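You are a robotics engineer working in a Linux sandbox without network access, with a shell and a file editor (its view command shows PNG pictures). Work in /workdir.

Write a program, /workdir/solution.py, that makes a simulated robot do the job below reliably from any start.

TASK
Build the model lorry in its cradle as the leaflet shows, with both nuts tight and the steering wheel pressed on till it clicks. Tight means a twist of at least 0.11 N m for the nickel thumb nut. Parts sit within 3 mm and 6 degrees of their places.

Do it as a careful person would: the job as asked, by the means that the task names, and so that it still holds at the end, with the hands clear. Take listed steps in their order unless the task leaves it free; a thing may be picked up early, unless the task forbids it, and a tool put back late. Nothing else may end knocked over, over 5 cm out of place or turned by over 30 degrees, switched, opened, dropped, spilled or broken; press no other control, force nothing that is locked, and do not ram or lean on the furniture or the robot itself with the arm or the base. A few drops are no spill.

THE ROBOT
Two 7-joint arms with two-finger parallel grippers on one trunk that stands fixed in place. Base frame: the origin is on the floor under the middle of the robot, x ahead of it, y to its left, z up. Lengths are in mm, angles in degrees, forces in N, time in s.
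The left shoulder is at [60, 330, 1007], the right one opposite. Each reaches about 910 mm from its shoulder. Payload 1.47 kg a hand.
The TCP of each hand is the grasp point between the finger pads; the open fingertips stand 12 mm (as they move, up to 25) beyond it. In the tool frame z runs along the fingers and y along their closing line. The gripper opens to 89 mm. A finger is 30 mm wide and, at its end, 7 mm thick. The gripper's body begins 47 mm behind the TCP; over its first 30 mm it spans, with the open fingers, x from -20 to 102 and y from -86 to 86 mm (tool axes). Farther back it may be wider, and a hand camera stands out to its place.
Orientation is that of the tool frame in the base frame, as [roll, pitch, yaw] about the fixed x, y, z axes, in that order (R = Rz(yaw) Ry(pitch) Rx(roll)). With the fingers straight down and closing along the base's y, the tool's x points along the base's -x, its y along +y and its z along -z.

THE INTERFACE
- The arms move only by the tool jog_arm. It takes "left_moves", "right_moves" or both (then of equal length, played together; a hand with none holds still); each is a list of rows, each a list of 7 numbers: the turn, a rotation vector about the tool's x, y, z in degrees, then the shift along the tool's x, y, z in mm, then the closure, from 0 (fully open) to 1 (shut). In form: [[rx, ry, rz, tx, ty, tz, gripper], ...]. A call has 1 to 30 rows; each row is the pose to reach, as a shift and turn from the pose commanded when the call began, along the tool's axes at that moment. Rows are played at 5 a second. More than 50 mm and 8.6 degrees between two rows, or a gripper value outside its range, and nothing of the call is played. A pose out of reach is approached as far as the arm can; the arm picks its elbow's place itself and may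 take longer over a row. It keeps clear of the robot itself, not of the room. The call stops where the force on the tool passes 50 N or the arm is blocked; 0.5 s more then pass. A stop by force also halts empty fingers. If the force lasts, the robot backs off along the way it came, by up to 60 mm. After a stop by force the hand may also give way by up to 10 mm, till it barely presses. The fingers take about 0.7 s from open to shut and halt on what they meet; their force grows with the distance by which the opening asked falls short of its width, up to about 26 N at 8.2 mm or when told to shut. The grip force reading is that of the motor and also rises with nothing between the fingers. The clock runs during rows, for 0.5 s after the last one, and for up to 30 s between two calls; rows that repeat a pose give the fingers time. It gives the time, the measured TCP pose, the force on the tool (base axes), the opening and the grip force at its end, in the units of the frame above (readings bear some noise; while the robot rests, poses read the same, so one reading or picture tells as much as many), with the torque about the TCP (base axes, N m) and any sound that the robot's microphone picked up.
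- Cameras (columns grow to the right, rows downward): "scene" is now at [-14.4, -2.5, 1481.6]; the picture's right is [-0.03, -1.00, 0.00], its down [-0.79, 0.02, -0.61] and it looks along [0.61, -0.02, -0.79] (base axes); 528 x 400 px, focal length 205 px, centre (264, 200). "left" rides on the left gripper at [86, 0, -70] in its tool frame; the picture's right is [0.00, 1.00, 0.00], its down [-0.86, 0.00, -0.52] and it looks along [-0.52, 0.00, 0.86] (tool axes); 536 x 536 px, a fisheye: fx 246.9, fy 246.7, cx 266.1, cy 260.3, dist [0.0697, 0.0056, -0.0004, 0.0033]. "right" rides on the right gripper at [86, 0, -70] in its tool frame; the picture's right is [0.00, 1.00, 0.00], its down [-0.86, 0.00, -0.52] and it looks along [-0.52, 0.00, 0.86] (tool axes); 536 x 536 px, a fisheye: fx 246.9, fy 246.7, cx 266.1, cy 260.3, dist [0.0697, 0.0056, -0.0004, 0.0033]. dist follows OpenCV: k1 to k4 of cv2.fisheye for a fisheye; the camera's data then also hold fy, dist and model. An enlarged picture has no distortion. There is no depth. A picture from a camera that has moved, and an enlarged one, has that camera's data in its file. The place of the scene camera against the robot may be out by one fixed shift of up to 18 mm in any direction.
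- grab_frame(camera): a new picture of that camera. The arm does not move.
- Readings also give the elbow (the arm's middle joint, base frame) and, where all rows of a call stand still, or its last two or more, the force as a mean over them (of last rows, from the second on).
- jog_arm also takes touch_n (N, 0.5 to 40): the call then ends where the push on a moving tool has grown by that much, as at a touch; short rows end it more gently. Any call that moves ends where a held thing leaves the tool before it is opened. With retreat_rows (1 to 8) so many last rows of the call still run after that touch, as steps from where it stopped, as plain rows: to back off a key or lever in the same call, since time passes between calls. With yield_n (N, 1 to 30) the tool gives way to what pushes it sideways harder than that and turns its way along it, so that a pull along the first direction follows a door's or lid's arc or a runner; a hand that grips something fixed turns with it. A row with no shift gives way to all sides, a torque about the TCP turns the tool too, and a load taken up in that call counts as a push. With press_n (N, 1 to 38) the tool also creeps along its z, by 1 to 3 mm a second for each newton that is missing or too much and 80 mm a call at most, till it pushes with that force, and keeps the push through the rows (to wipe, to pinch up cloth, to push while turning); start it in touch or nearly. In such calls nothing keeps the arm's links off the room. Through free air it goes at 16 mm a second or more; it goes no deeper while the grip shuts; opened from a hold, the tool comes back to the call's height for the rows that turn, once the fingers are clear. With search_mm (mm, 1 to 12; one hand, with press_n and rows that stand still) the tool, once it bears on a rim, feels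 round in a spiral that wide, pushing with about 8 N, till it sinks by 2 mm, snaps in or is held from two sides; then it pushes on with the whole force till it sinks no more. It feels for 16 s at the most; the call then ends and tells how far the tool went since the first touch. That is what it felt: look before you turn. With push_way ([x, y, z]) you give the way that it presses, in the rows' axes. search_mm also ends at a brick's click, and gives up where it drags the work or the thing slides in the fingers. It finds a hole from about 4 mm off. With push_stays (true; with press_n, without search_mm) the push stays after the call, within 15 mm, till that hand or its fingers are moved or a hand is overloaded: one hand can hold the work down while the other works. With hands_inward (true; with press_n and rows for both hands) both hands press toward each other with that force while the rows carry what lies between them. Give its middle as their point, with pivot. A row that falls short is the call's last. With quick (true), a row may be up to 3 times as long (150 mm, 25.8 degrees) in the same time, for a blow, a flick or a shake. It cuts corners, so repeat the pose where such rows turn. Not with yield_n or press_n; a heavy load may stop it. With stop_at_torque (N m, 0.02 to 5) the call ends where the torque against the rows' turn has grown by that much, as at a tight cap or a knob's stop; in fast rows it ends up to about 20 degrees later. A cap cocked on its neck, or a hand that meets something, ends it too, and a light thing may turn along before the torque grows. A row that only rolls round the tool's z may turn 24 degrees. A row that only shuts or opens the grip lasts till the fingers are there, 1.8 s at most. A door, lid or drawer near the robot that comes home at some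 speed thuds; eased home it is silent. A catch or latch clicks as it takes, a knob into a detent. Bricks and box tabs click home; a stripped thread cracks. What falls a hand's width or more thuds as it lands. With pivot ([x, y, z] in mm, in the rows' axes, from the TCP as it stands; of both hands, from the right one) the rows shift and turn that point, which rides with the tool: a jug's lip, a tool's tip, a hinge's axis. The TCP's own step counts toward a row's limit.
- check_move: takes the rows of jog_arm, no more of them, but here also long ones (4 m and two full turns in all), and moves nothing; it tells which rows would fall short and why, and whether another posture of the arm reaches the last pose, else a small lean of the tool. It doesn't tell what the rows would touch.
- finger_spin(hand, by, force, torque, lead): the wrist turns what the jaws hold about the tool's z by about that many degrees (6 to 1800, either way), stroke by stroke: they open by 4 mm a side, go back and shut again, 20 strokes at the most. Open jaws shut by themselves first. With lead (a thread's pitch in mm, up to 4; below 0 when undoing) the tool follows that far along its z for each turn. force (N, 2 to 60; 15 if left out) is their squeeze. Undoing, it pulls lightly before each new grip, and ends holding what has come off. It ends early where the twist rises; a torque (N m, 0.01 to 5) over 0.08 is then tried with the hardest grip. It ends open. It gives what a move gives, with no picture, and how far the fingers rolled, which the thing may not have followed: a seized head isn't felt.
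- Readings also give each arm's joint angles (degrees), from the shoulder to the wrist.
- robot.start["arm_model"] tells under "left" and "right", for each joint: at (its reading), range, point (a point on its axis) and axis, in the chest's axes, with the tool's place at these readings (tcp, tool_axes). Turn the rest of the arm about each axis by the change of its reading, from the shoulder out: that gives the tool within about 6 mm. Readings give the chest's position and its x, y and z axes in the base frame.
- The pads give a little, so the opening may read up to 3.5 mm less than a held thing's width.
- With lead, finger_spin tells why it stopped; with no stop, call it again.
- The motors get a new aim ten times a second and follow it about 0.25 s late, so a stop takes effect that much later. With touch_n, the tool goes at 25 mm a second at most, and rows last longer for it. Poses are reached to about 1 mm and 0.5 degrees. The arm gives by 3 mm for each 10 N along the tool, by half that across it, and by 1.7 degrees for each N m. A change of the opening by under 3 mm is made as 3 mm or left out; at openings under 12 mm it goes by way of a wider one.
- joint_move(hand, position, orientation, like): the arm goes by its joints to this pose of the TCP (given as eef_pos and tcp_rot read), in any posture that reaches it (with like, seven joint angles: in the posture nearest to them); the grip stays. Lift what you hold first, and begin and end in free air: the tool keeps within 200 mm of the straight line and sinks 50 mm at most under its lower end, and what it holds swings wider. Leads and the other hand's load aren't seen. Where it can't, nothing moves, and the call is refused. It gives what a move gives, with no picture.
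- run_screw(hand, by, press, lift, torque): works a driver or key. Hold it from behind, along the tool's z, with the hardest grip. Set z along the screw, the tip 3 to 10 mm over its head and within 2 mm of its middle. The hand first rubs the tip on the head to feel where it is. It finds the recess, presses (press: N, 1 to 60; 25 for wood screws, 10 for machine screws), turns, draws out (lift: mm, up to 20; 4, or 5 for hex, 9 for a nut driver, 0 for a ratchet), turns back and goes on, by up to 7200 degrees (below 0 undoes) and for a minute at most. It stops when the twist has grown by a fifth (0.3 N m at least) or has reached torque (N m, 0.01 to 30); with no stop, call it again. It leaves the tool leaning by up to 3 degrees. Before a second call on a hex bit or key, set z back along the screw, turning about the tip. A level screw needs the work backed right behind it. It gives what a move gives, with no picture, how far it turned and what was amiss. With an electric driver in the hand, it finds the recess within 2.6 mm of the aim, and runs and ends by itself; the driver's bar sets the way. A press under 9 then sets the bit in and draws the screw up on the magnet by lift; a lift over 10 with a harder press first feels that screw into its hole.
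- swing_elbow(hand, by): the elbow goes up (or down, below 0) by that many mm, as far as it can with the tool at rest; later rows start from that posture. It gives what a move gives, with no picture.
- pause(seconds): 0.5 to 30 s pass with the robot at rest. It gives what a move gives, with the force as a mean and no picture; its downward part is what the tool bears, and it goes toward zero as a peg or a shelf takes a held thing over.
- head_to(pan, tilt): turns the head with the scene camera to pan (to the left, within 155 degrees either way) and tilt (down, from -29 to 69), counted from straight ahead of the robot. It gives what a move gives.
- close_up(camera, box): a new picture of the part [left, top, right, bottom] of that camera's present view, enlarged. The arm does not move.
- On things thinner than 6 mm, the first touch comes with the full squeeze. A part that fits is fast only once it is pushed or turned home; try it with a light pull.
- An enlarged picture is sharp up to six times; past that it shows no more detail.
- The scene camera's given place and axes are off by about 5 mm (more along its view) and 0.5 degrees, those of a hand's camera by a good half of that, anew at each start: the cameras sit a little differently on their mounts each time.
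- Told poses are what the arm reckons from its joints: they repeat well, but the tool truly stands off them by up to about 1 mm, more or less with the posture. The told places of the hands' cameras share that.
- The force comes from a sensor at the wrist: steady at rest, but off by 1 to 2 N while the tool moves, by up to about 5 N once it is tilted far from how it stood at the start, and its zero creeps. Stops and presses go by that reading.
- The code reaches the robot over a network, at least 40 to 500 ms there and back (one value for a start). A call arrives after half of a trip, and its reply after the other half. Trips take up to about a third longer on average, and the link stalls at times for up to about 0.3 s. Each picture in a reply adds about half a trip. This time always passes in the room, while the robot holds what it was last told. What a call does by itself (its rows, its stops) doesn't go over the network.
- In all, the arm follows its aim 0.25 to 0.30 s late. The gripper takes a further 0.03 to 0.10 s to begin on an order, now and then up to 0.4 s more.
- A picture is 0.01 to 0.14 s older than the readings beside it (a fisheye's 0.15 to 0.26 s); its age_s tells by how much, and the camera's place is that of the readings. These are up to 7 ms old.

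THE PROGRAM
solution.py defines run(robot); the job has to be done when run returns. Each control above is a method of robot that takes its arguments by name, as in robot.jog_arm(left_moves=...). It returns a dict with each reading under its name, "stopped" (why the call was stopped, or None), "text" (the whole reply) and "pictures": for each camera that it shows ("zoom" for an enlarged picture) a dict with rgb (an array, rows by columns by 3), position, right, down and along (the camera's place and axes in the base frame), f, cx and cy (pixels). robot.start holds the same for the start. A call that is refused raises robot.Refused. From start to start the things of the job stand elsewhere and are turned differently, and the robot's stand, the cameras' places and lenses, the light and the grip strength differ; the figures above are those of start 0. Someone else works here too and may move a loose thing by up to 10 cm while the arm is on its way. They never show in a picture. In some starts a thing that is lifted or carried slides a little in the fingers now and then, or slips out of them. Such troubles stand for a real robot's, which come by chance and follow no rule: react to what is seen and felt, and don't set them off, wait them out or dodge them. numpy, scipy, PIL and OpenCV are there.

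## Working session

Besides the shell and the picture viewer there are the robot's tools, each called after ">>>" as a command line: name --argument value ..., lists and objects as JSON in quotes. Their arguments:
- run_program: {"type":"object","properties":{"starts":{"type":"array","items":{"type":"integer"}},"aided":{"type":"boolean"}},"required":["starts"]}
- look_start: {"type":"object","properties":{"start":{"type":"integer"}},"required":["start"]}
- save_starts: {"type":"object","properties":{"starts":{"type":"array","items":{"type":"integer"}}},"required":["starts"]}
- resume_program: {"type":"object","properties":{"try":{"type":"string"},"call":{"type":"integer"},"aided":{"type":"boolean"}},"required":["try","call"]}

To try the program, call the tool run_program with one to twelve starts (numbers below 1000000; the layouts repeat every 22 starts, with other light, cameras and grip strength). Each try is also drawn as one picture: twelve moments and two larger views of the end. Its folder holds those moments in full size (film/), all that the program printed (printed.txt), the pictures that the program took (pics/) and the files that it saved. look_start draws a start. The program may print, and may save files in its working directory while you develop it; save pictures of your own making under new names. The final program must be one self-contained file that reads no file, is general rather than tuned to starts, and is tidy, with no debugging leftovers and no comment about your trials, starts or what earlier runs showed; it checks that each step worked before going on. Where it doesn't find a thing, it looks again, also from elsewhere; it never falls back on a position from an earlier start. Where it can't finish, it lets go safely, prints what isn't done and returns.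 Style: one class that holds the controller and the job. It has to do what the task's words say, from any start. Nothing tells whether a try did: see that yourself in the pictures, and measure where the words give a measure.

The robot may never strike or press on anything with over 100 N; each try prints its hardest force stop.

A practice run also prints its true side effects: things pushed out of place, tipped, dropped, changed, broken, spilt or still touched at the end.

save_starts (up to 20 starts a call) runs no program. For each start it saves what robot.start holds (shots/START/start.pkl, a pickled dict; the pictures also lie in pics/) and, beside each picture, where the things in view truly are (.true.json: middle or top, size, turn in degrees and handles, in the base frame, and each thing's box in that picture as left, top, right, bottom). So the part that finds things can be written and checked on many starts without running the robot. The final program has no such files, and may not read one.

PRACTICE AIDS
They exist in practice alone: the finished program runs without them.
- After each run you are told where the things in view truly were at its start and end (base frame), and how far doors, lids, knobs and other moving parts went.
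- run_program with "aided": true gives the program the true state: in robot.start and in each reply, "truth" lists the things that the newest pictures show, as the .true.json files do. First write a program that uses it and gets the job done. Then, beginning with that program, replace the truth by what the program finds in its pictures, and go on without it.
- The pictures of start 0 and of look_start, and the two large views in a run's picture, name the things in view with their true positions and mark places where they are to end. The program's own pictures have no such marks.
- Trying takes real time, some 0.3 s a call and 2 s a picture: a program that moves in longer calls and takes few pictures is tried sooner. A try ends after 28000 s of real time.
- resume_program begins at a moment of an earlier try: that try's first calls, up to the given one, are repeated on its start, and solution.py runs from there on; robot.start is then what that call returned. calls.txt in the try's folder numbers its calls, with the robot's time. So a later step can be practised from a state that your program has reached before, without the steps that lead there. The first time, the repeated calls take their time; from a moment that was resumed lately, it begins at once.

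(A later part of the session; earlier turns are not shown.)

```bash
cd /workdir; cat src/3_see.py src/4_plan.py
```

```text
# ---------------------------------------------------------------- finding things in pictures

def lattice(xs, ys, z):
    return np.stack([*np.meshgrid(xs, ys), np.full((len(ys), len(xs)), float(z))], -1)


def sampled(view, image, points):
    """The values of an image that belongs to a view, at a 2-D array of points; 0 outside the picture."""
    pixels = project(view, points.reshape(-1, 3)).reshape(*points.shape[:2], 2)
    return cv2.remap(image, pixels.astype(np.float32), None, cv2.INTER_LINEAR)


def oblong_mask(half_length, half_width, yaw, size):
    x, y = moved(flat(yaw=-yaw), lattice(*[np.arange(-size, size + 1)] * 2, 0))[..., :2].transpose(2, 0, 1)
    return (np.clip(half_length - abs(x) + 0.5, 0, 1) * np.clip(half_width - abs(y) + 0.5, 0, 1)).astype(np.float32)


def spot_cradle(views, below):
    """The likeliest pose of a wooden oblong of the cradle's size on a green top, some way under a height."""
    xs, ys, best, found = np.arange(100, 1000, 5), np.arange(-800, 800, 5), 0, None
    evidence = []
    for view in views:
        hue, saturation, value = cv2.split(cv2.cvtColor(view.rgb, cv2.COLOR_RGB2HSV))
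        wood = (hue > 8) & (hue < 26) & (saturation > 70) & (value > 90)
        green = (hue > 45) & (hue < 90) & (saturation > 35) & (value > 40)
        evidence.append(wood.astype(np.float32) - green)
    for z in below - np.arange(150, 480, 15):
        plan = sum(sampled(view, image, lattice(xs, ys, z)) for view, image in zip(views, evidence))
        for yaw in range(0, 180, 6):
            inside = oblong_mask(108 / 5, 52 / 5, yaw, 28)
            ring = oblong_mask(120 / 5, 64 / 5, yaw, 28) - inside
            _, score, _, (i, j) = cv2.minMaxLoc(cv2.filter2D(plan, -1, inside / inside.sum() - ring / ring.sum()))
            if score > best:
                best, found = score, flat(xs[i], ys[j], z - 10, yaw)
    return found


# Bounds of (red / green, blue / green, brightness), as logarithms of their ratios to the table top's.
COLOURS = {
    "black": ((0.10, 0.03, -3.0), (0.35, 0.25, -0.25)),
    "purple": ((0.26, 0.22, -3.0), (0.70, 0.80, 3.0)),
    "red": ((0.45, -0.10, -3.0), (2.50, 0.25, 3.0)),
    "wood": ((0.30, -0.60, -3.0), (0.70, 0.05, 3.0)),
    "brass": ((0.10, -0.90, -3.0), (0.50, -0.16, 3.0)),
    "cream": ((0.13, -0.17, -0.8), (0.33, 0.22, 3.0)),
    "teal": ((-1.0, 0.07, -3.0), (0.04, 0.26, 3.0)),
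    "nickel": ((0.12, 0.07, -0.2), (0.32, 0.27, 3.0)),
}


def disc(diameter):
    return cv2.getStructuringElement(cv2.MORPH_ELLIPSE, (int(diameter) | 1,) * 2)


def tints_of(view):
    """Each pixel's colour against the table top's, and the mask of the bare top."""
    hue, saturation, value = cv2.split(cv2.cvtColor(view.rgb, cv2.COLOR_RGB2HSV))
    green = (hue > 50) & (hue < 82) & (saturation > 30) & (value > 40)
    logs = np.log(cv2.blur(view.rgb.astype(np.float32), (3, 3)) + 15)
    red, middle, blue = cv2.split(logs - np.median(logs[green] if green.any() else logs[0], axis=0))
    tints = cv2.merge([red - middle, blue - middle, (red + middle + blue) / 3])
    greyness = np.clip(0.77 * tints[..., 0] + 0.64 * tints[..., 1], -0.06, 0.07)
    return tints, np.hypot(tints[..., 0] - 0.77 * greyness, tints[..., 1] - 0.64 * greyness) < 0.06


def silhouette(view, shape, T, corner=(0, 0), size=None):
    """The mask of a shape in a view, or in a window of it."""
    mask = np.zeros(view.rgb.shape[:2] if size is None else size, np.uint8)
    for solid in shape.solids:
        pixels = np.rint((project(view, moved(T, solid)) - corner) * 8).astype(np.int32)
        cv2.fillConvexPoly(mask, cv2.convexHull(pixels), 1, shift=3)
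    return mask


def outline_match(view, evidence, shape, T, reach):
    """How well the shape's silhouette fits the evidence, and its pose, shifted by up to `reach` mm to fit best."""
    middle = moved(T, shape.corners.mean(0))
    scale = view.fx / ((middle - view.pose[:3, 3]) @ view.pose[:3, 2])
    pixels, margin, slack = project(view, moved(T, shape.corners)), int(4 * scale) + 1, int(reach * scale)
    corner = pixels.min(0).astype(int) - margin
    size = pixels.max(0).astype(int) + margin - corner + 2
    inside = silhouette(view, shape, T, corner, size[::-1])
    ring = cv2.dilate(inside, disc(2 * margin)) - inside
    template = inside / max(inside.sum(), 1) - ring / max(ring.sum(), 1)
    window = cv2.warpAffine(evidence, np.c_[np.eye(2), slack - corner], tuple(size + 2 * slack), borderValue=0.25)
    _, score, _, place = cv2.minMaxLoc(cv2.matchTemplate(window, template.astype(np.float32), cv2.TM_CCORR))
    return score, flat(*(on_level(view, project(view, [middle]) + place - slack, middle[2])[0] - middle)) @ T


def make_thing(kind, T, score=1.0):
    return SimpleNamespace(kind=kind, pose=T, score=score, seat=None)


def sightings(view, kinds, level):
    """All that looks like one of the kinds standing on the table: things with a pose and a score."""
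    tints, bare = tints_of(view)
    scale = view.fx / (view.pose[2, 3] - level)
    small = cv2.resize(cv2.medianBlur((~bare).astype(np.uint8), 5), None, fx=0.25, fy=0.25, interpolation=cv2.INTER_NEAREST)
    bulky = cv2.resize(cv2.morphologyEx(small, cv2.MORPH_OPEN, disc(150 * scale / 4)), bare.shape[::-1])
    found = []
    for kind in kinds:
        colour = cv2.inRange(tints, *COLOURS[kind.colour]) // 255
        evidence = (0.5 * colour + 0.5 * ~bare).astype(np.float32)
        seeds = cv2.morphologyEx(cv2.medianBlur(colour, 3) * (1 - bulky), cv2.MORPH_CLOSE, disc(4 * scale))
        _, _, stats, centres = cv2.connectedComponentsWithStats(seeds)
        extent = np.ptp(kind.shape.corners, axis=0)
        radius = np.hypot(*extent[:2]) / 2
        for area, centre in zip(stats[1:, cv2.CC_STAT_AREA] / scale ** 2, centres[1:]):
            if not 0.05 * extent[0] * extent[1] < area < 40 * radius ** 2:
                continue
            x, y, _ = on_level(view, centre, level + extent[2] / 2)[0]
            yaws = np.arange(0, kind.period, np.clip(300 / radius, 6, 15))
            matches = sorted((outline_match(view, evidence, kind.shape, flat(x, y, level, yaw), radius + 4) for yaw in yaws),
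                             key=lambda match: -match[0])
            others = [m for m in matches if abs(wrap(yaw_of(m[1]) - yaw_of(matches[0][1]), kind.period)) > 60]
            for match, T in matches[:1] + others[:1]:
                if match > max(0.35, 0.8 * matches[0][0]):
                    _, T = outline_match(view, evidence, kind.shape, T, 6)
                    T, _ = search(kind.shape, T, [view], (3, 3, 0, 0, 0, 8 * (kind.period > 90)), pitch=0.8)
                    T, score = refine(kind.shape, T, [view], (2, 2, 0, 0, 0, 4), grain=0.4)
                    match, _ = outline_match(view, evidence, kind.shape, T, 0)
                    found.append(make_thing(kind, T, match * (score + 0.3)))
    return found


def overlap(one, other):
    """The share of the smaller one's footprint that two things have in common."""
    hulls = [cv2.convexHull(moved(thing.pose, thing.kind.shape.corners)[:, :2].astype(np.float32)) for thing in (one, other)]
    return cv2.intersectConvexConvex(*hulls)[0] / min(map(cv2.contourArea, hulls))


def lay_of_the_table(views, things, middle, cell=8):
    """Points that bound whatever stands on the table besides the things, and points well inside its free top."""
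    xs, ys = (np.arange(-700, 701, cell) + middle[i] for i in (0, 1))
    bare = [cv2.morphologyEx(tints_of(view)[1].astype(np.uint8), cv2.MORPH_OPEN, disc(7)) for view in views]
    known = [np.max([silhouette(view, thing.kind.shape, thing.pose) for thing in things], axis=0) for view in views]
    explained = [a | cv2.dilate(b, disc(11 if view.dist is None else 5)) for a, b, view in zip(bare, known, views)]

    def shown(masks, z):
        points = lattice(xs, ys, z)
        return np.max([sampled(view, 255 * mask, points) > 250 for view, mask in zip(views, masks)], axis=0).astype(np.uint8)

    _, labels = cv2.connectedComponents(cv2.morphologyEx(shown(bare, middle[2]), cv2.MORPH_OPEN, disc(3)))
    main = np.argwhere(labels == np.bincount(labels[labels > 0]).argmax())[:, ::-1].astype(np.float32)
    table = cv2.fillConvexPoly(np.zeros(labels.shape, np.uint8), np.rint(cv2.boxPoints(cv2.minAreaRect(main))).astype(np.int32), 1)
    standing = cv2.morphologyEx(cv2.erode(table, disc(5)) * (1 - shown(explained, middle[2])), cv2.MORPH_OPEN, disc(3))
    free = lattice(xs, ys, middle[2])[cv2.erode(table * (1 - standing), disc(11)) > 0]
    points = []
    for z in middle[2] + np.arange(cell, 330, cell):
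        above = standing * (1 - shown(explained, z))
        points.append(lattice(xs, ys, z)[standing > cv2.erode(above, disc(3))])
        standing = above
    return np.vstack(points), free


# ---------------------------------------------------------------- hands and holds

HANDS = ("left", "right")
FULL_OPENING = 89.0


def tool_pose(position, yaw, lean=0.0, side=0.0):
    """The tool pointing down with its camera side towards yaw; lean swings the fingertips that way."""
    T = flat(*position)
    T[:3, :3] = Rotation.from_euler("xyz", (180 + side, -lean, yaw), degrees=True).as_matrix()
    return T


def angles_of(tool):
    roll, pitch, yaw = Rotation.from_matrix(tool[:3, :3]).as_euler("xyz", degrees=True)
    return np.array([yaw, -pitch, wrap(roll - 180)])


def heading(vector):
    return np.degrees(np.arctan2(vector[..., 1], vector[..., 0]))


def gap_between(one, other):
    """The distance and the angle between two poses."""
    return np.linalg.norm(one[:3, 3] - other[:3, 3]), np.linalg.norm(turn_of(one @ inverse(other)))


def between(start, end, step=45.0, turn=8.0):
    """Poses along the straight way from start to end, no farther apart than step and turn."""
    shift, spin = end[:3, 3] - start[:3, 3], turn_of(end @ inverse(start))
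    count = int(max(np.linalg.norm(shift) / step, np.linalg.norm(spin) / turn)) + 1
    return [nudged(start, np.r_[shift, spin] * i / count) for i in range(1, count + 1)]


def stretch_of(shoulder, tools):
    """How far the wrist is from the shoulder for tool poses; the straight arm gives 649."""
    offset = tools[..., :3, 3] - 247 * tools[..., :3, 2] - shoulder
    along = (offset * tools[..., :3, 2]).sum(-1)
    return np.hypot(along, np.sqrt((offset ** 2).sum(-1) - along ** 2) - 76)


def strain_of(shoulder, tools):
    """How awkward tool poses are for an arm; infinite where it cannot take them and lift from them."""
    stretch = np.maximum(stretch_of(shoulder, tools), stretch_of(shoulder - 45 * UP, tools))
    wrist = tools[..., :3, 3] - 247 * tools[..., :3, 2] - shoulder
    near = np.minimum(*(np.linalg.norm(v[..., :2], axis=-1) for v in (wrist, tools[..., :3, 3] - shoulder)))
    roll = abs(wrap(heading(tools[..., :3, 0]) - heading(wrist)))
    tilt = np.degrees(np.arccos(np.clip(-tools[..., 2, 2], -1, 1)))
    strain = tilt / 12 + (np.maximum(stretch - 600, 0) + np.maximum(roll - 115, 0) + np.maximum(280 - near, 0) / 2) / 25
    return np.where((stretch < 642) & (near > 210) & (roll < 160) & (tilt < 76), strain, np.inf)


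def tip_of(opening):
    """How far the fingertips stand beyond the TCP."""
    return np.interp(opening, (0, 8, 22, 36, 49, 62, 75, 89), (24.5, 25.4, 25.4, 24.7, 23.3, 21, 17.4, 12))


def opening_for(width):
    return max(width + 8, 13)


def hand_boxes(inner, outer):
    """Boxes (x0, x1, y0, y1, z0, z1) round the hand's half on +y, for jaws between two openings. Fingers first."""
    tip = tip_of(inner)
    fingers = [(-15, 15, inner / 2, outer / 2 + thick, tip_of(outer) - high, tip - low)
               for low, high, thick in ((0, 17, 7), (17, 39, 11.5), (39, 50, 16), (50, 60, 30))]
    return np.array([*fingers, (-22, 22, 0, 68 + 0.23 * outer, -115, tip - 60), (-24, 108, 0, 28, -120, -44),
                     (-46, 46, 0, 55, -170, -70), (-55, 55, 0, 55, -310, -170)])


def hand_screen(opening):
    """The parts of the hand that can hide things from its camera."""
    solids = mirrored([box(*bounds) for bounds in hand_boxes(opening + 0.4, opening + 0.4)[:4]], "y")
    solids += [box(-16, 16, -80, 80, -70, tip_of(opening) - 60), box(-38, 38, -50, 50, -120, -47)]
    return SimpleNamespace(solids=solids, planes=[planes_of(solid) for solid in solids])


def clearance(tool, boxes, cloud):
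    """The distance from the hand's boxes to the nearest of the points, up to 20."""
    local = (cloud - tool[:3, 3]) @ tool[:3, :3]
    local[:, 1] = abs(local[:, 1])
    low, high = boxes[:, ::2], boxes[:, 1::2]
    local = local[((local > low.min(0) - 20) & (local < high.max(0) + 20)).all(1), None]
    gaps = np.maximum(np.maximum(low - local, local - high), 0)
    return np.sqrt((gaps ** 2).sum(2).min(initial=400))


def lowest_of(tools, boxes):
    """The height of the boxes' lowest corner for tool poses."""
    corners = np.vstack([box(x0, x1, -y1, y1, z0, z1) for x0, x1, _, y1, z0, z1 in boxes])
    return (tools[..., 2, :3] @ corners.T).min(-1) + tools[..., 2, 3]


def thinned(cloud, middle):
    """Fewer points, the more so the farther they are from the middle; the highest of each cell stays."""
    cloud = cloud[np.argsort(-cloud[:, 2])]
    cell = 2.0 ** np.searchsorted((45, 70, 130), np.linalg.norm(cloud[:, :2] - middle[:2], axis=1))
    keys = np.floor(cloud / cell[:, None] / (1.3, 1.3, 3)) @ (1, 4096, 4096 ** 2) + cell * 4096 ** 3
    return cloud[np.unique(keys, return_index=True)[1]]


def holds_of(kind, yaw, width):
    """Tool poses in the thing's frame that pinch it across a width, and how poor a hold each of them is."""
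    cloud, across = kind.shape.cloud, flat(yaw=yaw)[:3, 0]
    face = cloud[abs(cloud @ across - width / 2) < 0.35]
    face = face[np.unique(np.round(face / 2), axis=0, return_index=True)[1]]
    poses, costs = [], []
    for camera_side, lean in itertools.product((yaw - 90, yaw + 90), range(-180, 180, 10)):
        T = tool_pose((0, 0, 0), camera_side, lean)
        spots, middle = face @ T[:3, [0, 2]], kind.middle @ T[:3, [0, 2]]
        tips = lattice(middle[0] + np.arange(-30, 31, 2), np.arange(spots[:, 1].min() + 2, spots[:, 1].max() + 7), 0)
        tips = tips.reshape(-1, 3)[:, :2]
        depth, aside = tips[:, 1:] - spots[:, 1], tips[:, :1] - spots[:, 0]
        inset = np.minimum(np.minimum(depth, 35 - depth), 15 - abs(aside))
        good = inset.max(1) > 2
        tips, inset = tips[good], inset[good]
        share = (inset > 0) / (inset > 0).sum(1, keepdims=True)
        centre = share @ spots
        spread = np.sqrt(np.maximum(share @ (spots ** 2).sum(1) - (centre ** 2).sum(1), 0))
        lever = abs((centre - middle) @ (flat(yaw=camera_side)[:3, 0] @ T[:3, [0, 2]]))
        costs.append(0.6 * np.maximum(7 - inset.max(1), 0) + lever / 12 + 6 / (1 + spread)
                     + abs(tips[:, 0] - centre[:, 0]) / 15 + np.maximum(tips[:, 1] - centre[:, 1] - 10, 0) / 30)
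        poses.append(np.repeat([T], len(tips), axis=0))
        poses[-1][:, :3, 3] = (tips - (0, tip_of(width))) @ T[:3, [0, 2]].T
    return np.concatenate(poses), np.concatenate(costs)


def cheapest(tools, strains, boxes, cloud, level):
    """Of tool poses, the one with the least strain and crowding: its cost and its index."""
    best = (np.inf, None)
    for index in np.argsort(strains):
        if strains[index] >= best[0]:
            break
        room = min(clearance(tools[index], boxes, cloud), 3 * (lowest_of(tools[index], boxes) - level) - 1.5)
        if room > 1.4:
            best = min(best, (strains[index] + max(6 / room - 0.5, 0), index), key=lambda option: option[0])
    return best
```

```bash
cd /workdir; cat src/5_class.py src/6_survey.py src/7_job.py
```

```text
def view_of(picture):
    T = flat(*picture["position"])
    T[:3, :3] = Rotation.from_matrix(np.array([picture[name] for name in ("right", "down", "along")]).T).as_matrix()
    return SimpleNamespace(rgb=picture["rgb"], pose=T, fx=picture["f"], fy=picture.get("fy", picture["f"]),
                           cx=picture["cx"], cy=picture["cy"], dist=picture.get("dist"), screens=[])


# ---------------------------------------------------------------- the controller and the job

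class Setback(Exception):
    """Something did not go as it should; the text says what."""


class LorryBuilder:
    def __init__(self, robot):
        self.robot = robot
        self.readings = dict(robot.start)
        self.shoulder = {hand: np.add(robot.start["chest position"], robot.start["arm_model"][hand]["point"][0])
                         for hand in HANDS}
        self.lens = {hand: view_of(robot.start["pictures"][hand]) for hand in HANDS}
        self.mount = {hand: inverse(self.tool(hand)) @ self.lens[hand].pose for hand in HANDS}
        self.mount_error = {hand: np.eye(4) for hand in HANDS}
        self.opening = {hand: FULL_OPENING for hand in HANDS}
        self.busy_hand = None
        self.held = None
        self.cradle = None
        self.things = []
        self.others = self.free_top = np.zeros((0, 3))

    # ------------------------------------------------------------ talking to the robot

    def call(self, name, **arguments):
        reply = getattr(self.robot, name)(**arguments)
        self.readings.update(reply)
        return reply

    def tool(self, hand):
        T = flat(*self.readings[hand + "_eef_pos"])
        T[:3, :3] = Rotation.from_euler("xyz", self.readings[hand + "_tcp_rot"], degrees=True).as_matrix()
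        return T

    def width(self, hand):
        return self.readings[hand + "_gripper_width"]

    def play(self, hand, poses, opening=None, **options):
        """Go through the poses; tells whether the hand got to the last one."""
        if opening is not None:
            self.opening[hand] = opening
        closure = float(np.clip(1 - self.opening[hand] / FULL_OPENING, 0, 1))
        for first in range(0, len(poses), 30):
            steps = inverse(self.tool(hand)) @ np.array(poses[first:first + 30])
            rows = [[*map(float, turn_of(step)), *map(float, step[:3, 3]), closure] for step in steps]
            reply = self.call("jog_arm", **{hand + "_moves": rows}, **options)
            if reply["stopped"] or any("out of reach" in key for key in reply):
                return False
        return True

    def follow(self, hand, stations, opening=None, step=45.0, **options):
        """Go from station to station in straight lines."""
        stations = [self.tool(hand), *stations]
        poses = [T for start, end in zip(stations, stations[1:]) for T in between(start, end, step)]
        return self.play(hand, poses, opening, **options)

    def set_jaws(self, hand, opening):
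        self.play(hand, [self.tool(hand)] * 2, opening)

    def picture(self, hand, point=None, size=None):
        """A picture by the hand's camera: all of it, or `size` mm across round a point."""
        if point is None:
            view = view_of(self.call("grab_frame", camera=hand)["pictures"][hand])
        else:
            lens = SimpleNamespace(**{**vars(self.lens[hand]), "pose": self.tool(hand) @ self.mount[hand]})
            half = np.arctan2(size / 2, np.linalg.norm(point - lens.pose[:3, 3])) * lens.fx
            middle = np.clip(project(lens, [point])[0], half + 45, np.array(lens.rgb.shape[1::-1]) - half - 45)
            corners = [int(round(value)) for value in (*(middle - half), *(middle + half))]
            view = view_of(self.call("close_up", camera=hand, box=corners)["pictures"]["zoom"])
        view.tool = view.pose @ inverse(self.mount[hand])
        view.pose = view.pose @ self.mount_error[hand]
        view.screens = [(hand_screen(self.width(hand)), view.tool)]
        return view

    # ------------------------------------------------------------ moving about

    @property
    def level(self):
        return self.cradle.pose[2, 3]

    def bearing(self, hand, point):
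        return heading(point - self.shoulder[hand])

    def cloud(self, without=None):
        """Points on all known things but one."""
        return np.vstack([moved(thing.pose, thing.kind.shape.cloud) for thing in self.things if thing is not without])

    def within_reach(self, hand, tool):
        """The pose, drawn towards or pushed away from the shoulder as far as the arm needs."""
        outward = flat(yaw=self.bearing(hand, tool[:3, 3]))[:3, 0]
        while stretch_of(self.shoulder[hand], tool) > 642 and (tool[:3, 3] - self.shoulder[hand]) @ outward > 300:
            tool = flat(*-3 * outward) @ tool
        while (tool[:3, 3] - 247 * tool[:3, 2] - self.shoulder[hand]) @ outward < 200:
            tool = flat(*3 * outward) @ tool
        return tool

    def sweep(self, hand, start, end):
        """Poses from start to end that keep the wrist away from the end of its roll."""
        roll = self.readings[hand + "_joint angles"][6] * (1 if hand == "left" else -1)
        first, last = angles_of(start), angles_of(end)
        roll += self.bearing(hand, start[:3, 3])
        first[0] = roll + wrap(first[0] - roll)
        last[0] = self.bearing(hand, end[:3, 3]) + wrap(last[0] - self.bearing(hand, end[:3, 3]))
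        shift = end[:3, 3] - start[:3, 3]
        count = int(max(np.linalg.norm(shift) / 42, np.linalg.norm(last - first) / 7.5)) + 1
        return [tool_pose(start[:3, 3] + shift * s, *(first + (last - first) * s)) for s in np.linspace(0, 1, count + 1)]

    def bulk(self, hand, opening):
        """The boxes of the hand and of what it holds."""
        if self.held is None:
            return hand_boxes(*sorted((self.width(hand), opening)))
        corners = moved(inverse(self.held.grip), self.held.kind.shape.corners)
        (x0, y0, z0), (x1, y1, z1) = corners.min(0), corners.max(0)
        return np.vstack([hand_boxes(self.width(hand), self.width(hand)), (x0, x1, 0, max(-y0, y1), z0, z1)])

    def travel(self, hand, goal, opening=None, descend=True):
        """Go up, across over the things and round whatever is tall, and down to the goal (or stay above it)."""
        if self.busy_hand not in (None, hand):
            self.park(self.busy_hand)
        self.busy_hand = hand
        boxes = self.bulk(hand, self.opening[hand] if opening is None else opening)
        way, cloud = self.sweep(hand, self.tool(hand), goal), thinned(self.cloud(self.held), np.full(3, 1e4))
        height = min(way[0][2, 3], goal[2, 3])
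        while True:
            raised = [self.within_reach(hand, flat(z=max(height - T[2, 3], 0)) @ T) for T in way]
            if all(clearance(T, boxes, cloud) > 12 and lowest_of(T, boxes) > self.level + 12 for T in raised):
                break
            height += 6
        pulls = np.zeros(len(raised))
        aways = [0.4 * UP - flat(yaw=self.bearing(hand, T[:3, 3]))[:3, 0] for T in raised]
        for i in range(1, len(raised) - 1):
            while clearance(flat(*pulls[i] * aways[i]) @ raised[i], boxes, self.others) < 15 and pulls[i] < 300:
                pulls[i] += 10
        pulls[1:-1] = np.maximum(pulls[1:-1], np.maximum(pulls[2:], pulls[:-2]) - 15)
        stations = [flat(*pull * away) @ T for pull, away, T in zip(pulls, aways, raised)]
        straight_up = [flat(z=min(raised[0][2, 3] - way[0][2, 3], 45)) @ way[0]]
        straight_down = [flat(z=min(raised[-1][2, 3] - goal[2, 3], 45)) @ goal]
        if not self.follow(hand, straight_up) or not self.follow(hand, stations + straight_down + [goal] * descend, opening):
            raise Setback("the %s arm was stopped on its way" % hand)

    def park(self, hand):
        bearing = 20 if hand == "left" else -60
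        place = self.shoulder[hand] + flat(yaw=bearing)[:3, 0] * 300
        self.travel(hand, tool_pose((*place[:2], self.level + 360), bearing))
        self.busy_hand = None

    # ------------------------------------------------------------ getting to know the place

    def nearest_hand(self, point):
        return min(HANDS, key=lambda hand: np.linalg.norm(point - self.shoulder[hand]))

    def find_cradle(self):
        views = list(self.lens.values())
        height = min(self.tool(hand)[2, 3] for hand in HANDS)
        for turn in (0, 30, -25):
            if turn:
                for hand in HANDS:
                    bearing = heading(np.array([500, 0]) - self.shoulder[hand][:2]) + turn
                    place = self.shoulder[hand] + flat(yaw=bearing)[:3, 0] * 350
                    self.follow(hand, self.sweep(hand, self.tool(hand), tool_pose((*place[:2], height + 70), bearing, 25)))
                views = [self.picture(hand) for hand in HANDS]
            T, score = self.fit_cradle(spot_cradle(views, height), views)
            LOG('cradle', T[:3, 3], yaw_of(T), score)
            if score > 0.2:
                self.cradle = make_thing(CRADLE, T)
                self.things = [self.cradle]
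                return
        raise Setback("the cradle was not found")

    def fit_cradle(self, guess, views):
        """The cradle's pose and score, trying it both ways round."""
        fits = []
        for way in (guess, guess @ flat(yaw=180)):
            T, _ = search(CRADLE.shape, way, views, (10, 10, 10, 0, 0, 4), pitch=2)
            fits.append(refine(CRADLE.shape, T, views, (5, 5, 5, 0, 0, 3), grain=0.5))
        return max(fits, key=lambda fit: fit[1])

    def overlook(self, hand, point, height=350):
        """Put the hand's camera high over a point of the table."""
        bearing = self.bearing(hand, point)
        place = np.r_[point[:2], self.level + height] - 65 * flat(yaw=bearing)[:3, 0]
        self.travel(hand, self.within_reach(hand, tool_pose(place, bearing, 15)))

    def survey(self):
        """Look over the table, calibrate both cameras and list what there is."""
        for hand in HANDS:
            self.follow(hand, [flat(z=max(self.level + 360 - self.tool(hand)[2, 3], 0)) @ self.tool(hand)])
            self.park(hand)
        frame = self.cradle.pose @ flat(yaw=180 * (self.cradle.pose[:2, 1] @ self.cradle.pose[:2, 3] > 0))
        tiles = moved(frame, [(245, 70, 10), (245, -210, 10), (-15, -150, 10), (-15, 80, 10), (-275, -130, 10), (-275, 100, 10)])
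        first = self.nearest_hand(frame[:3, 3])
        order = sorted(HANDS, key=lambda hand: hand == first)
        views = []
        for hand in order:
            for point in tiles:
                if self.nearest_hand(point) == hand:
                    self.overlook(hand, point)
                    views += [(hand, self.picture(hand)), (hand, self.picture(hand, point, 400))]
        pictures = [view for _, view in views]
        self.cradle.pose, _ = self.fit_cradle(self.cradle.pose, pictures[1::2])
        self.others, _ = lay_of_the_table(pictures, self.things, self.cradle.pose[:3, 3])
        for hand in reversed(order):
            self.calibrate(hand)
        for hand, view in views:
            view.pose = view.pose @ self.mount_error[hand]
        self.take_stock(pictures[1::2], LOOSE)
        self.others, self.free_top = lay_of_the_table(pictures, self.things, self.cradle.pose[:3, 3])
        KEEP('survey', (views, self.cradle.pose))

    def calibrate(self, hand):
        """Find how the hand's camera really sits, from the cradle seen from four sides and one touch on it."""
        middle = moved(self.cradle.pose, (0, 0, 10))
        bearing, corners, fits = self.bearing(hand, middle), box(-108, 108, -52, 52, 0, 10), []
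        for roll, height, back in ((-125, 110, 60), (-40, 160, -20), (40, 110, 70), (125, 160, 0)):
            yaw = bearing + roll
            self.travel(hand, self.within_reach(hand, tool_pose(middle + height * UP - back * flat(yaw=yaw)[:3, 0], yaw)))
            view = self.picture(hand, middle, 260)
            T, _ = search(CRADLE.shape, self.cradle.pose, [view], (12, 12, 10, 0, 0, 2), pitch=1.5)
            for grain in (0.5, 0.25, 0.15):
                T, score = refine(CRADLE.shape, T, [view], (3, 3, 3, 1, 1, 1), grain=grain)
            SHOW('cal', view, [(CRADLE.shape, T)], score)
            if score > 0.25:
                fits.append((view.pose, moved(inverse(view.pose) @ T, corners)))
        if len(fits) < 3:
            raise Setback("the %s camera does not show the cradle well enough" % hand)
        level, above = self.level, tool_pose(middle + 42 * UP, bearing + 90)
        if stretch_of(self.shoulder[hand], above) < 640:
            self.travel(hand, flat(z=60) @ above, 0)
            if not self.follow(hand, [above], touch_n=3) or self.follow(hand, [flat(z=-35) @ above], step=1.5, touch_n=2):
                raise Setback("the cradle is not at the height where it was seen")
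            level = self.tool(hand)[2, 3] - tip_of(0) - 10
            self.follow(hand, [flat(z=60) @ above], FULL_OPENING)

        def misfit(x):
            error, cradle = pose(x[:3], x[3:6]), flat(x[6], x[7], level, x[8])
            return np.r_[np.ravel([moved(camera @ error, seen) - moved(cradle, corners) for camera, seen in fits]),
                         x[:6] / (20, 20, 20, 3, 3, 3)]

        x = least_squares(misfit, np.r_[np.zeros(6), middle[:2], yaw_of(self.cradle.pose)], loss="cauchy", f_scale=0.7).x
        LOG('cal', hand, x.round(2), level, 'rms', misfit(x)[:-6].reshape(-1, 3).std(0).round(2))
        self.mount_error[hand] = pose(x[:3], x[3:6])
        if hand == self.nearest_hand(middle):
            self.cradle.pose = flat(x[6], x[7], level, x[8])

    def of_kind(self, *kinds):
        return [thing for thing in self.things if any(thing.kind is kind for kind in kinds)]

    def take_stock(self, views, kinds):
        """Add what the views show of the kinds and is not listed yet."""
        found = [(thing, view) for view in views for thing in sightings(view, kinds, self.level)]
        for thing, view in sorted(found, key=lambda pair: -pair[0].score):
            if (thing.score > 0.38 and len(self.of_kind(thing.kind)) < thing.kind.count
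                    and all(overlap(thing, other) < 0.3 for other in self.things)):
                self.things.append(thing)
                LOG('found', thing.kind.name, thing.pose[:3, 3], round(yaw_of(thing.pose), 1), round(thing.score, 2))
                if thing.kind is HOLDER:
                    self.list_boards(thing, views)

    def list_boards(self, holder, views):
        """Find which way round the holder stands by its long and short boards."""
        ways = [holder.pose @ flat(yaw=yaw) for yaw in HALF_TURN]
        boards = merged([(kind.shape, flat(0, y, 4)) for kind, y in BOARDS_IN_HOLDER])
        scores = [sum(refine(boards, T, [view], (1.5, 1.5, 1.5, 0, 0, 1), grain=0.4)[1] for view in views) for T in ways]
        LOG('holder ways', scores)
        holder.pose = ways[np.argmax(scores)]
        self.things += [make_thing(kind, holder.pose @ flat(0, y, 4)) for kind, y in BOARDS_IN_HOLDER]

    # ------------------------------------------------------------ planning

    def plan(self, thing, goals, hands=HANDS, upright=False):
        """The best hand and hold to bring a thing to one of the goals, or None."""
        kind = thing.kind
        if kind.holds is None:
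            kind.holds = [(yaw, width, *holds_of(kind, yaw, width)) for yaw, width in kind.widths]
        around = np.vstack([self.cloud(thing), self.others])
        sources, targets = thing.pose @ kind.alike, combined(np.array(goals), kind.alike)
        clouds = [thinned(around[around[:, 2] > T[2, 3] - 8], T[:3, 3]) for T in (thing.pose, np.mean(goals, axis=0))]
        options = []
        for hand, (_, width, grips, costs) in itertools.product(hands, kind.holds):
            usable = np.flatnonzero(((sources[:, None, 2, :3] @ grips[:, :3, 2].T) < -0.2).any((0, 1))
                                    & ((targets[:, None, 2, :3] @ grips[:, :3, 2].T) < -0.2).any((0, 1)))
            if upright:
                usable = usable[(grips[usable, 2, 2] < -0.999) & (np.linalg.norm(grips[usable, :2, 3], axis=1) < 0.5)]
            boxes = hand_boxes(width, opening_for(width))
            ends = [poses @ grips[usable, None] for poses in (sources, targets)]
            strains = [np.where(lowest_of(tools, boxes) > self.level + 1, strain_of(self.shoulder[hand], tools), np.inf) for tools in ends]
            turn = abs(wrap(heading(ends[0][..., :3, 0]) - heading(self.tool(hand)[:3, 0])))
            strains[0] += turn / 300 + 0.5 * (hand != self.busy_hand)
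            bounds = costs[usable] + strains[0].min(1) + strains[1].min(1)
            options += [(bounds[i], costs[usable[i]], hand, width, grips[usable[i]], [e[i] for e in ends], [s[i] for s in strains])
                        for i in np.flatnonzero(np.isfinite(bounds))]
        best, own = None, thinned(kind.shape.cloud, kind.middle)
        for count, (bound, cost, hand, width, grip, ends, strains) in enumerate(sorted(options, key=lambda option: option[0])):
            if best is not None and bound > best.cost - 0.05:
                break
            boxes, chosen = hand_boxes(width, opening_for(width)), []
            for side in (1, 0):
                extra, index = cheapest(ends[side], strains[side], boxes, clouds[side], self.level)
                cost += extra
                chosen.append(index)
                if cost >= (np.inf if best is None else best.cost):
                    break
            else:
                if clearance(grip, hand_boxes(opening_for(width), opening_for(width)), own) > 2:
                    room = clearance(ends[0][chosen[1]], boxes, clouds[0])
                    best = SimpleNamespace(cost=cost, hand=hand, width=width, grip=grip, source=sources[chosen[1]], room=room,
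                                           goal=chosen[0] // len(kind.alike), turn=kind.alike[chosen[0] % len(kind.alike)])
        LOG('plan', kind.name, len(options), locals().get('count'), best and (best.hand, round(best.cost, 1), best.width, best.grip[:3, 3], angles_of(best.grip), 'goal', best.goal, 'room', round(best.room, 1)))
        return best

    # ------------------------------------------------------------ looking closely

    def screens(self, near, *without):
        """The things round a pose that may hide what is being fitted."""
        return [(thing.kind.shape, thing.pose) for thing in self.things
                if not any(thing is other for other in without) and np.linalg.norm(thing.pose[:2, 3] - near[:2, 3]) < 170]

    def refit(self, thing, view, reach, turn=6):
        """Correct the pose of a thing that stands on something level; gives the fit's score."""
        shape, screens = thing.kind.shape, self.screens(thing.pose, thing)
        turn *= thing.kind.period > 90
        fits = []
        for way in HALF_TURN if thing.kind.period == 360 else (0,):
            T, _ = search(shape, thing.pose @ flat(yaw=way), [view], (reach, reach, 1, 0, 0, turn), screens, 0.3 + reach / 12)
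            T, _ = refine(shape, T, [view], (2, 2, 0.5, 0, 0, turn / 2), screens, 0.3)
            fits.append(refine(shape, T, [view], (1, 1, 0.3, 0, 0, turn / 4), screens, 0.15))
        T, score = max(fits, key=lambda fit: fit[1])
        SHOW('refit ' + thing.kind.name, view, [(shape, T)], [f[1] for f in fits], T[:3, 3] - thing.pose[:3, 3], wrap(yaw_of(T) - yaw_of(thing.pose)))
        if score > 0.3:
            thing.pose = T
        return score

    def look_in_hand(self, view):
        """Correct where the held thing sits in the fingers; gives the fit's score."""
        thing, close = self.held, seen_from(view, view.tool)
        shape, T = thing.kind.shape, inverse(thing.grip)
        T, _ = search(shape, T, [close], (2, 1, 0, 0, 0, 0), pitch=0.3)
        T, _ = refine(shape, T, [close], (1.5, 1, 0.4, 0.5, 1.5, 1), grain=0.2)
        T, score = refine(shape, T, [close], (1, 1, 0.2, 0.3, 1, 1), grain=0.12)
        SHOW('hand ' + thing.kind.name, close, [(shape, T)], score, (T - inverse(thing.grip))[:3, 3], turn_of(T @ thing.grip))
        thing.grip, thing.pose = inverse(T), view.tool @ T
        return score

    def guides_of(self, step):
        return [thing for kind in step.guides for thing in self.of_kind(kind) if thing.seat is not None or kind is CRADLE]

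    def look_at_lorry(self, step, view):
        """Correct the pose of all that is built from the step's guides; gives the fit's score."""
        guides = self.guides_of(step)
        frame = guides[0].pose
        shape = merged([(thing.kind.shape, inverse(frame) @ thing.pose) for thing in guides])
        screens = self.screens(frame, *guides)
        T, _ = search(shape, frame, [view], (3, 3, 1, 0, 0, 1.5), screens)
        T, _ = refine(shape, T, [view], (1.5, 1.5, 1, 0, 0, 1), screens, 0.2)
        T, score = refine(shape, T, [view], (1, 1, 0.5, 0.1, 0.1, 0.5), screens, 0.12)
        SHOW('lorry', view, [(shape, T)], score, (T - frame)[:3, 3], turn_of(T @ inverse(frame)), screens=screens)
        if score > 0.25:
            shift = flat(*T[:3, 3], yaw_of(T)) @ inverse(frame)
            for thing in self.things:
                if thing.seat is not None or thing is guides[0]:
                    thing.pose = shift @ thing.pose
        return score

    # ------------------------------------------------------------ picking and placing

    def pick(self, thing, goals, upright):
        """Take the thing with a hold that suits one of the goals; gives the plan."""
        plan = self.plan(thing, goals, upright=upright)
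        for _ in range(3):
            if plan is None:
                raise Setback("no hold suits the " + thing.kind.name)
            hand, aim = plan.hand, plan.source @ plan.grip
            top = moved(thing.pose, thing.kind.shape.corners)[:, 2].max()
            lift = top + 8 - lowest_of(aim, hand_boxes(plan.width, plan.width))
            self.travel(hand, flat(z=min(lift, 45)) @ aim, min(max(plan.width + 24, 50), FULL_OPENING), descend=False)
            size = np.linalg.norm(np.ptp(thing.kind.shape.corners, axis=0))
            view = self.picture(hand, moved(thing.pose, thing.kind.middle), min(size + 40, 190))
            if self.refit(thing, view, 6) < 0.3:
                raise Setback("the %s is not where it was" % thing.kind.name)
            plan = self.plan(thing, goals, upright=upright)
            if plan is not None and plan.hand == hand and np.less(gap_between(aim, plan.source @ plan.grip), (25, 25)).all():
                break
        aim = plan.source @ plan.grip
        opening = min(opening_for(plan.width) + np.clip(plan.room - 3, 0, 6), FULL_OPENING)
        self.follow(hand, [flat(z=self.tool(hand)[2, 3] - aim[2, 3]) @ aim] * 2, opening)
        if not self.follow(hand, [flat(z=6) @ aim], touch_n=3) or not self.follow(hand, [aim], step=3, touch_n=3):
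            self.follow(hand, [flat(z=40) @ self.tool(hand)])
            raise Setback("the fingers met something beside the " + thing.kind.name)
        self.set_jaws(hand, 0)
        if not -4 < self.width(hand) - plan.width < 2.5:
            self.set_jaws(hand, opening)
            raise Setback("the fingers missed the " + thing.kind.name)
        T = inverse(self.tool(hand)) @ plan.source
        LOG('grasp', (T - inverse(plan.grip))[:3, 3], turn_of(T @ plan.grip), self.width(hand))
        thing.grip = inverse(flat(T[0, 3], 0, T[2, 3]) @ flat(*-inverse(plan.grip)[:3, 3] * (1, 0, 1)) @ inverse(plan.grip))
        self.held = thing
        return plan

    def place(self, step, plan, seat):
        hand, thing = plan.hand, self.held

        def aim(height):
            return flat(z=height) @ self.guides_of(step)[0].pose @ seat @ plan.turn @ thing.grip

        self.travel(hand, aim(step.entry + 5))
        for _ in range(4):
            self.play(hand, [self.tool(hand)])
            view = self.picture(hand, moved(self.tool(hand) @ inverse(thing.grip), thing.kind.middle * 0) - step.entry / 2 * UP, 150)
            self.look_in_hand(view)
            self.look_at_lorry(step, view)
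            error = (aim(0) - view.tool)[:2, 3]
            LOG('error', error, turn_of(aim(0) @ inverse(view.tool)))
            self.follow(hand, [aim(step.entry + 3)])
            if np.linalg.norm(error) < 0.7:
                break
        depth = 0.3 if thing.kind not in (NUT, STEERING_WHEEL) else 0
        down = self.follow(hand, [aim(depth)], step=2, touch_n=2)
        LOG('down', down, (self.tool(hand) - aim(0))[:3, 3])
        if thing.kind is NUT:
            for _ in range(4):
                reply = self.call("finger_spin", hand=hand, by=1440, force=15, torque=0.15, lead=0.8)
                LOG(reply["text"][:600], (self.tool(hand) - aim(0))[:3, 3])
                if reply["stopped"]:
                    break
        elif thing.kind is STEERING_WHEEL:
            self.play(hand, [self.tool(hand)] * 10, press_n=20)
            LOG('press', (self.tool(hand) - aim(0))[:3, 3])
        self.set_jaws(hand, opening_for(plan.width))
        thing.pose, thing.seat, self.held = self.guides_of(step)[0].pose @ seat, seat, None
        self.follow(hand, [flat(z=step.entry + 15) @ self.tool(hand)])
        view = self.picture(hand, moved(thing.pose, thing.kind.middle), 150)
        T, score = refine(thing.kind.shape, thing.pose, [view], (1.5, 1.5, 1.5, 1, 1, 1), self.screens(thing.pose, thing), 0.25)
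        SHOW('placed ' + thing.kind.name, view, [(thing.kind.shape, T)], score, (inverse(thing.pose) @ T)[:3, 3], turn_of(inverse(thing.pose) @ T), screens=self.screens(thing.pose, thing))
        thing.pose = flat(*T[:2, 3], thing.pose[2, 3], yaw_of(T))

    def fit_one(self, step):
        taken = [thing.seat for thing in self.of_kind(step.kind)]
        seats = [seat for seat in step.seats if not any(seat is other for other in taken)]
        goals = [self.guides_of(step)[0].pose @ seat for seat in seats]
        thing = [thing for thing in self.of_kind(step.kind) if thing.seat is None][0]
        plan = self.pick(thing, goals, step.kind is NUT)
        self.place(step, plan, seats[plan.goal])

    def run(self):
        self.find_cradle()
        self.survey()
        for step in LEAFLET:
            for _ in step.seats:
                self.fit_one(step)
        self.park(self.busy_hand)
```

```bash
cd /workdir; cat dev/harness.py dev/show.py dev/plan0.py solution.py; ls pics start0/pics
```

```text
import sys,glob,types,time,pickle,numpy as np
sys.path.insert(0,'/workdir/dev')
np.set_printoptions(suppress=True,linewidth=250,precision=2)
def load():
    src=''.join(open(f).read() for f in sorted(glob.glob('/workdir/src/*.py')))
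    m=types.ModuleType('job'); import linecache; linecache.cache['job.py']=(len(src),None,src.splitlines(True),'job.py')
    exec(compile(src,'job.py','exec'),m.__dict__); return m
class Spy:
    def __init__(s,r):
        s.r=r; s.start=r.start; s.Refused=r.Refused; s.out=open('log.txt','w',buffering=1); s.n=0; s.t0=time.time()
    def log(s,*a): print(*a,file=s.out)
    def __getattr__(s,name):
        def f(**k):
            t=time.time(); s.n+=1
            try: r=getattr(s.r,name)(**k)
            except Exception as e: s.log(s.n,name,'REFUSED',e); raise
            h=k.get('hand') or k.get('camera') or ('left' if 'left_moves' in k else 'right' if 'right_moves' in k else getattr(s,'h','right')); s.h=h; s.last=r
            opt={a:b for a,b in k.items() if 'moves' not in a and a not in('hand','camera','position','orientation','like')}
            if h+'_eef_pos' in r:
                extra={a:b for a,b in r.items() if not a.startswith(('left_','right_','chest','head')) and 'joints allow' not in a and a not in('t','text','stopped','pictures','truth')}
                s.log(s.n,'%.0f/%.0f'%(time.time()-s.t0,r['t']),name[:5],h[0],len(k.get(h+'_moves',[])),opt or '',r[h+'_eef_pos'],r[h+'_tcp_rot'],'w',r[h+'_gripper_width'],'F',r[h+'_force'],np.round(r[h+'_joint angles']).astype(int).tolist(),(r['stopped'] or '')[:70],extra or '')
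            elif name=='check_move': s.log(s.n,'check',r['text'][:200])
            return r
        return f
def hooks(J,spy):
    import cv2,os
    J.LOG=spy.log; os.makedirs('dbg',exist_ok=True)
    def SHOW(tag,view,items,*info,screens=()):
        im=view.rgb.copy()
        for sh,T in items:
            for u in J.visible_edges(sh,T,view,screens,500).pixels: cv2.circle(im,tuple(np.round(u*8).astype(int)),6,(255,0,255),-1,cv2.LINE_AA,3)
        cv2.putText(im,f'{spy.n} {tag}',(4,18),0,.6,(255,255,0),1,cv2.LINE_AA)
        cv2.imwrite(f'dbg/{spy.n:03d}_{tag.replace(" ","_")}.jpg',im[...,::-1]); spy.log('  ',tag,*[np.round(x,2) for x in info])
    J.SHOW=SHOW
    J.KEEP=lambda name,x: pickle.dump(x,open(name+'.pkl','wb'))
def main(robot):
    import traceback
    J=load(); spy=Spy(robot); hooks(J,spy); b=J.LorryBuilder(spy)
    try: b.run()
    except Exception as e: spy.log(traceback.format_exc()); print('EXC',repr(e)[:200])
import sys,pickle,numpy as np,cv2,re
from PIL import Image
def mont(ims,cols,out='/workdir/m1.png',scale=1):
    h=max(i.shape[0] for i in ims); w=max(i.shape[1] for i in ims); rows=-(-len(ims)//cols)
    W=np.zeros((rows*h,cols*w,3),np.uint8)
    for k,i in enumerate(ims): W[k//cols*h:k//cols*h+i.shape[0],k%cols*w:k%cols*w+i.shape[1]]=i
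    if scale!=1: W=cv2.resize(W,None,fx=scale,fy=scale,interpolation=cv2.INTER_AREA if scale<1 else cv2.INTER_CUBIC)
    Image.fromarray(W).save(out)
def lab(im,t):
    im=np.ascontiguousarray(im).copy(); cv2.putText(im,str(t),(4,18),0,.6,(255,255,0),1,cv2.LINE_AA); return im
if __name__=='__main__':
    L=pickle.load(open(sys.argv[1]+'/log.pkl','rb'))
    ims=[lab(l['pic']['rgb'],l['tag']) for l in L if re.search(sys.argv[2],l['tag'])]
    mont(ims,int(sys.argv[3]) if len(sys.argv)>3 else 3,sys.argv[5] if len(sys.argv)>5 else '/workdir/m1.png',float(sys.argv[4]) if len(sys.argv)>4 else 1)
from col0 import *
import time,types
J.LOG=lambda *a:None
KD={k.name:k for k in list(K.values())+[J.CRADLE,J.HOLDER]}
for s in map(int,sys.argv[1:]):
    th,O,free=pickle.load(open(f'dev/world{s}.pkl','rb')); st=pickle.load(open(f'shots/{s}/start.pkl','rb'))
    b=J.LorryBuilder(types.SimpleNamespace(start=st)); b.things=[J.make_thing(KD[n],T) for n,T in th]; b.cradle=b.things[0]; b.others=O; b.free_top=free; out=[]
    for step in J.LEAFLET:
        for _ in step.seats:
            taken=[t.seat for t in b.of_kind(step.kind)]; seats=[x for x in step.seats if not any(x is o for o in taken)]
            goals=[b.guides_of(step)[0].pose@x for x in seats]; t=[t for t in b.of_kind(step.kind) if t.seat is None][0]
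            t0=time.time(); p=b.plan(t,goals,upright=step.kind is J.NUT); dt=time.time()-t0
            g=p.goal if p else 0; t.pose,t.seat=goals[g],seats[g]
            if p:
                a=J.angles_of(p.grip); tip=J.moved(p.grip,[0,0,J.tip_of(p.width)]); b.busy_hand=p.hand
                out.append('%s %s c%.1f w%d lean%d tip(%d,%d,%.1f) r%d %.1fs'%(t.kind.name[:5],p.hand[0],p.cost,p.width,round(a[1]),*tip,p.room,dt))
            else: out.append(t.kind.name[:5]+' NONE %.1fs'%dt)
    print(s,' | '.join(out))
import sys; sys.path.insert(0,'/workdir/dev')
import harness
def run(robot): harness.main(robot)
pics:

start0/pics:
000_left.json
000_left.png
000_right.json
000_right.png
000_scene.json
000_scene.png
```

View /workdir/start0/pics/000_scene.png

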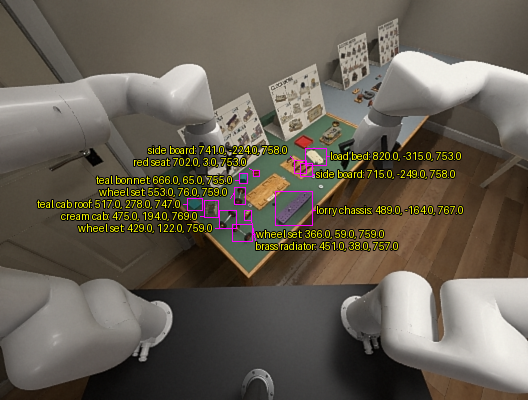

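>>> run_program --starts '[15]'

```text
start 15: the program ran to its end; ended at 912 s after 442 calls; force stops 0; side effects: none; picture: runs/011_start15/film.png
truly, at the start (base frame, mm): wheel set middle [360.0, 145.0, 759.0], turned -16.0 degrees; wheel set middle [291.0, 273.0, 759.0], turned 95.0 degrees; wheel set middle [370.0, -102.0, 759.0], turned 22.0 degrees; lorry chassis middle [280.0, 3.0, 767.0], turned -83.0 degrees; brass radiator middle [528.0, 190.0, 757.0], turned -17.0 degrees; teal bonnet middle [456.0, 267.0, 755.0], turned 176.0 degrees; red seat middle [531.0, 251.0, 753.0], turned 162.0 degrees; cream cab middle [479.0, 171.0, 769.0], turned -174.0 degrees; teal cab roof middle [544.0, -72.0, 747.0], turned 5.0 degrees; load bed middle [318.0, -227.0, 753.0], turned 15.0 degrees; side board middle [416.0, -225.0, 758.0], turned -88.0 degrees; side board middle [452.0, -224.0, 758.0], turned -88.0 degrees; end board middle [488.0, -222.0, 758.0], turned -88.0 degrees; end board middle [524.0, -221.0, 758.0], turned -88.0 degrees; steering wheel middle [566.0, 96.0, 744.0], turned -61.0 degrees; nickel thumb nut middle [614.0, -277.0, 745.0], turned 58.0 degrees
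truly, at the end (base frame, mm): wheel set middle [433.0, -74.0, 769.0], turned -90.0 degrees; wheel set middle [432.0, 63.0, 769.0], turned 90.0 degrees; wheel set middle [433.0, -31.0, 769.0], turned 90.0 degrees; lorry chassis middle [435.0, -5.0, 792.0], turned -90.0 degrees; brass radiator middle [438.0, 89.0, 805.0], turned 90.0 degrees; teal bonnet middle [438.0, 65.0, 804.0], turned 89.0 degrees; red seat middle [437.0, 14.0, 802.0], turned -90.0 degrees; cream cab middle [421.0, 28.0, 826.0], turned 84.0 degrees; teal cab roof middle [443.0, -17.0, 833.0], turned -140.0 degrees; load bed middle [437.0, -54.0, 801.0], turned 90.0 degrees; side board middle [467.0, -53.0, 815.0], turned -88.0 degrees; side board middle [413.0, -53.0, 823.0], turned -89.0 degrees; end board middle [440.0, -5.0, 812.0], turned -170.0 degrees; end board middle [438.0, -103.0, 818.0], turned 167.0 degrees; steering wheel middle [439.0, 33.0, 815.0], turned 147.0 degrees; nickel thumb nut middle [437.0, -79.0, 804.0], turned -48.0 degrees
```

View /workdir/runs/011_start15/film.png

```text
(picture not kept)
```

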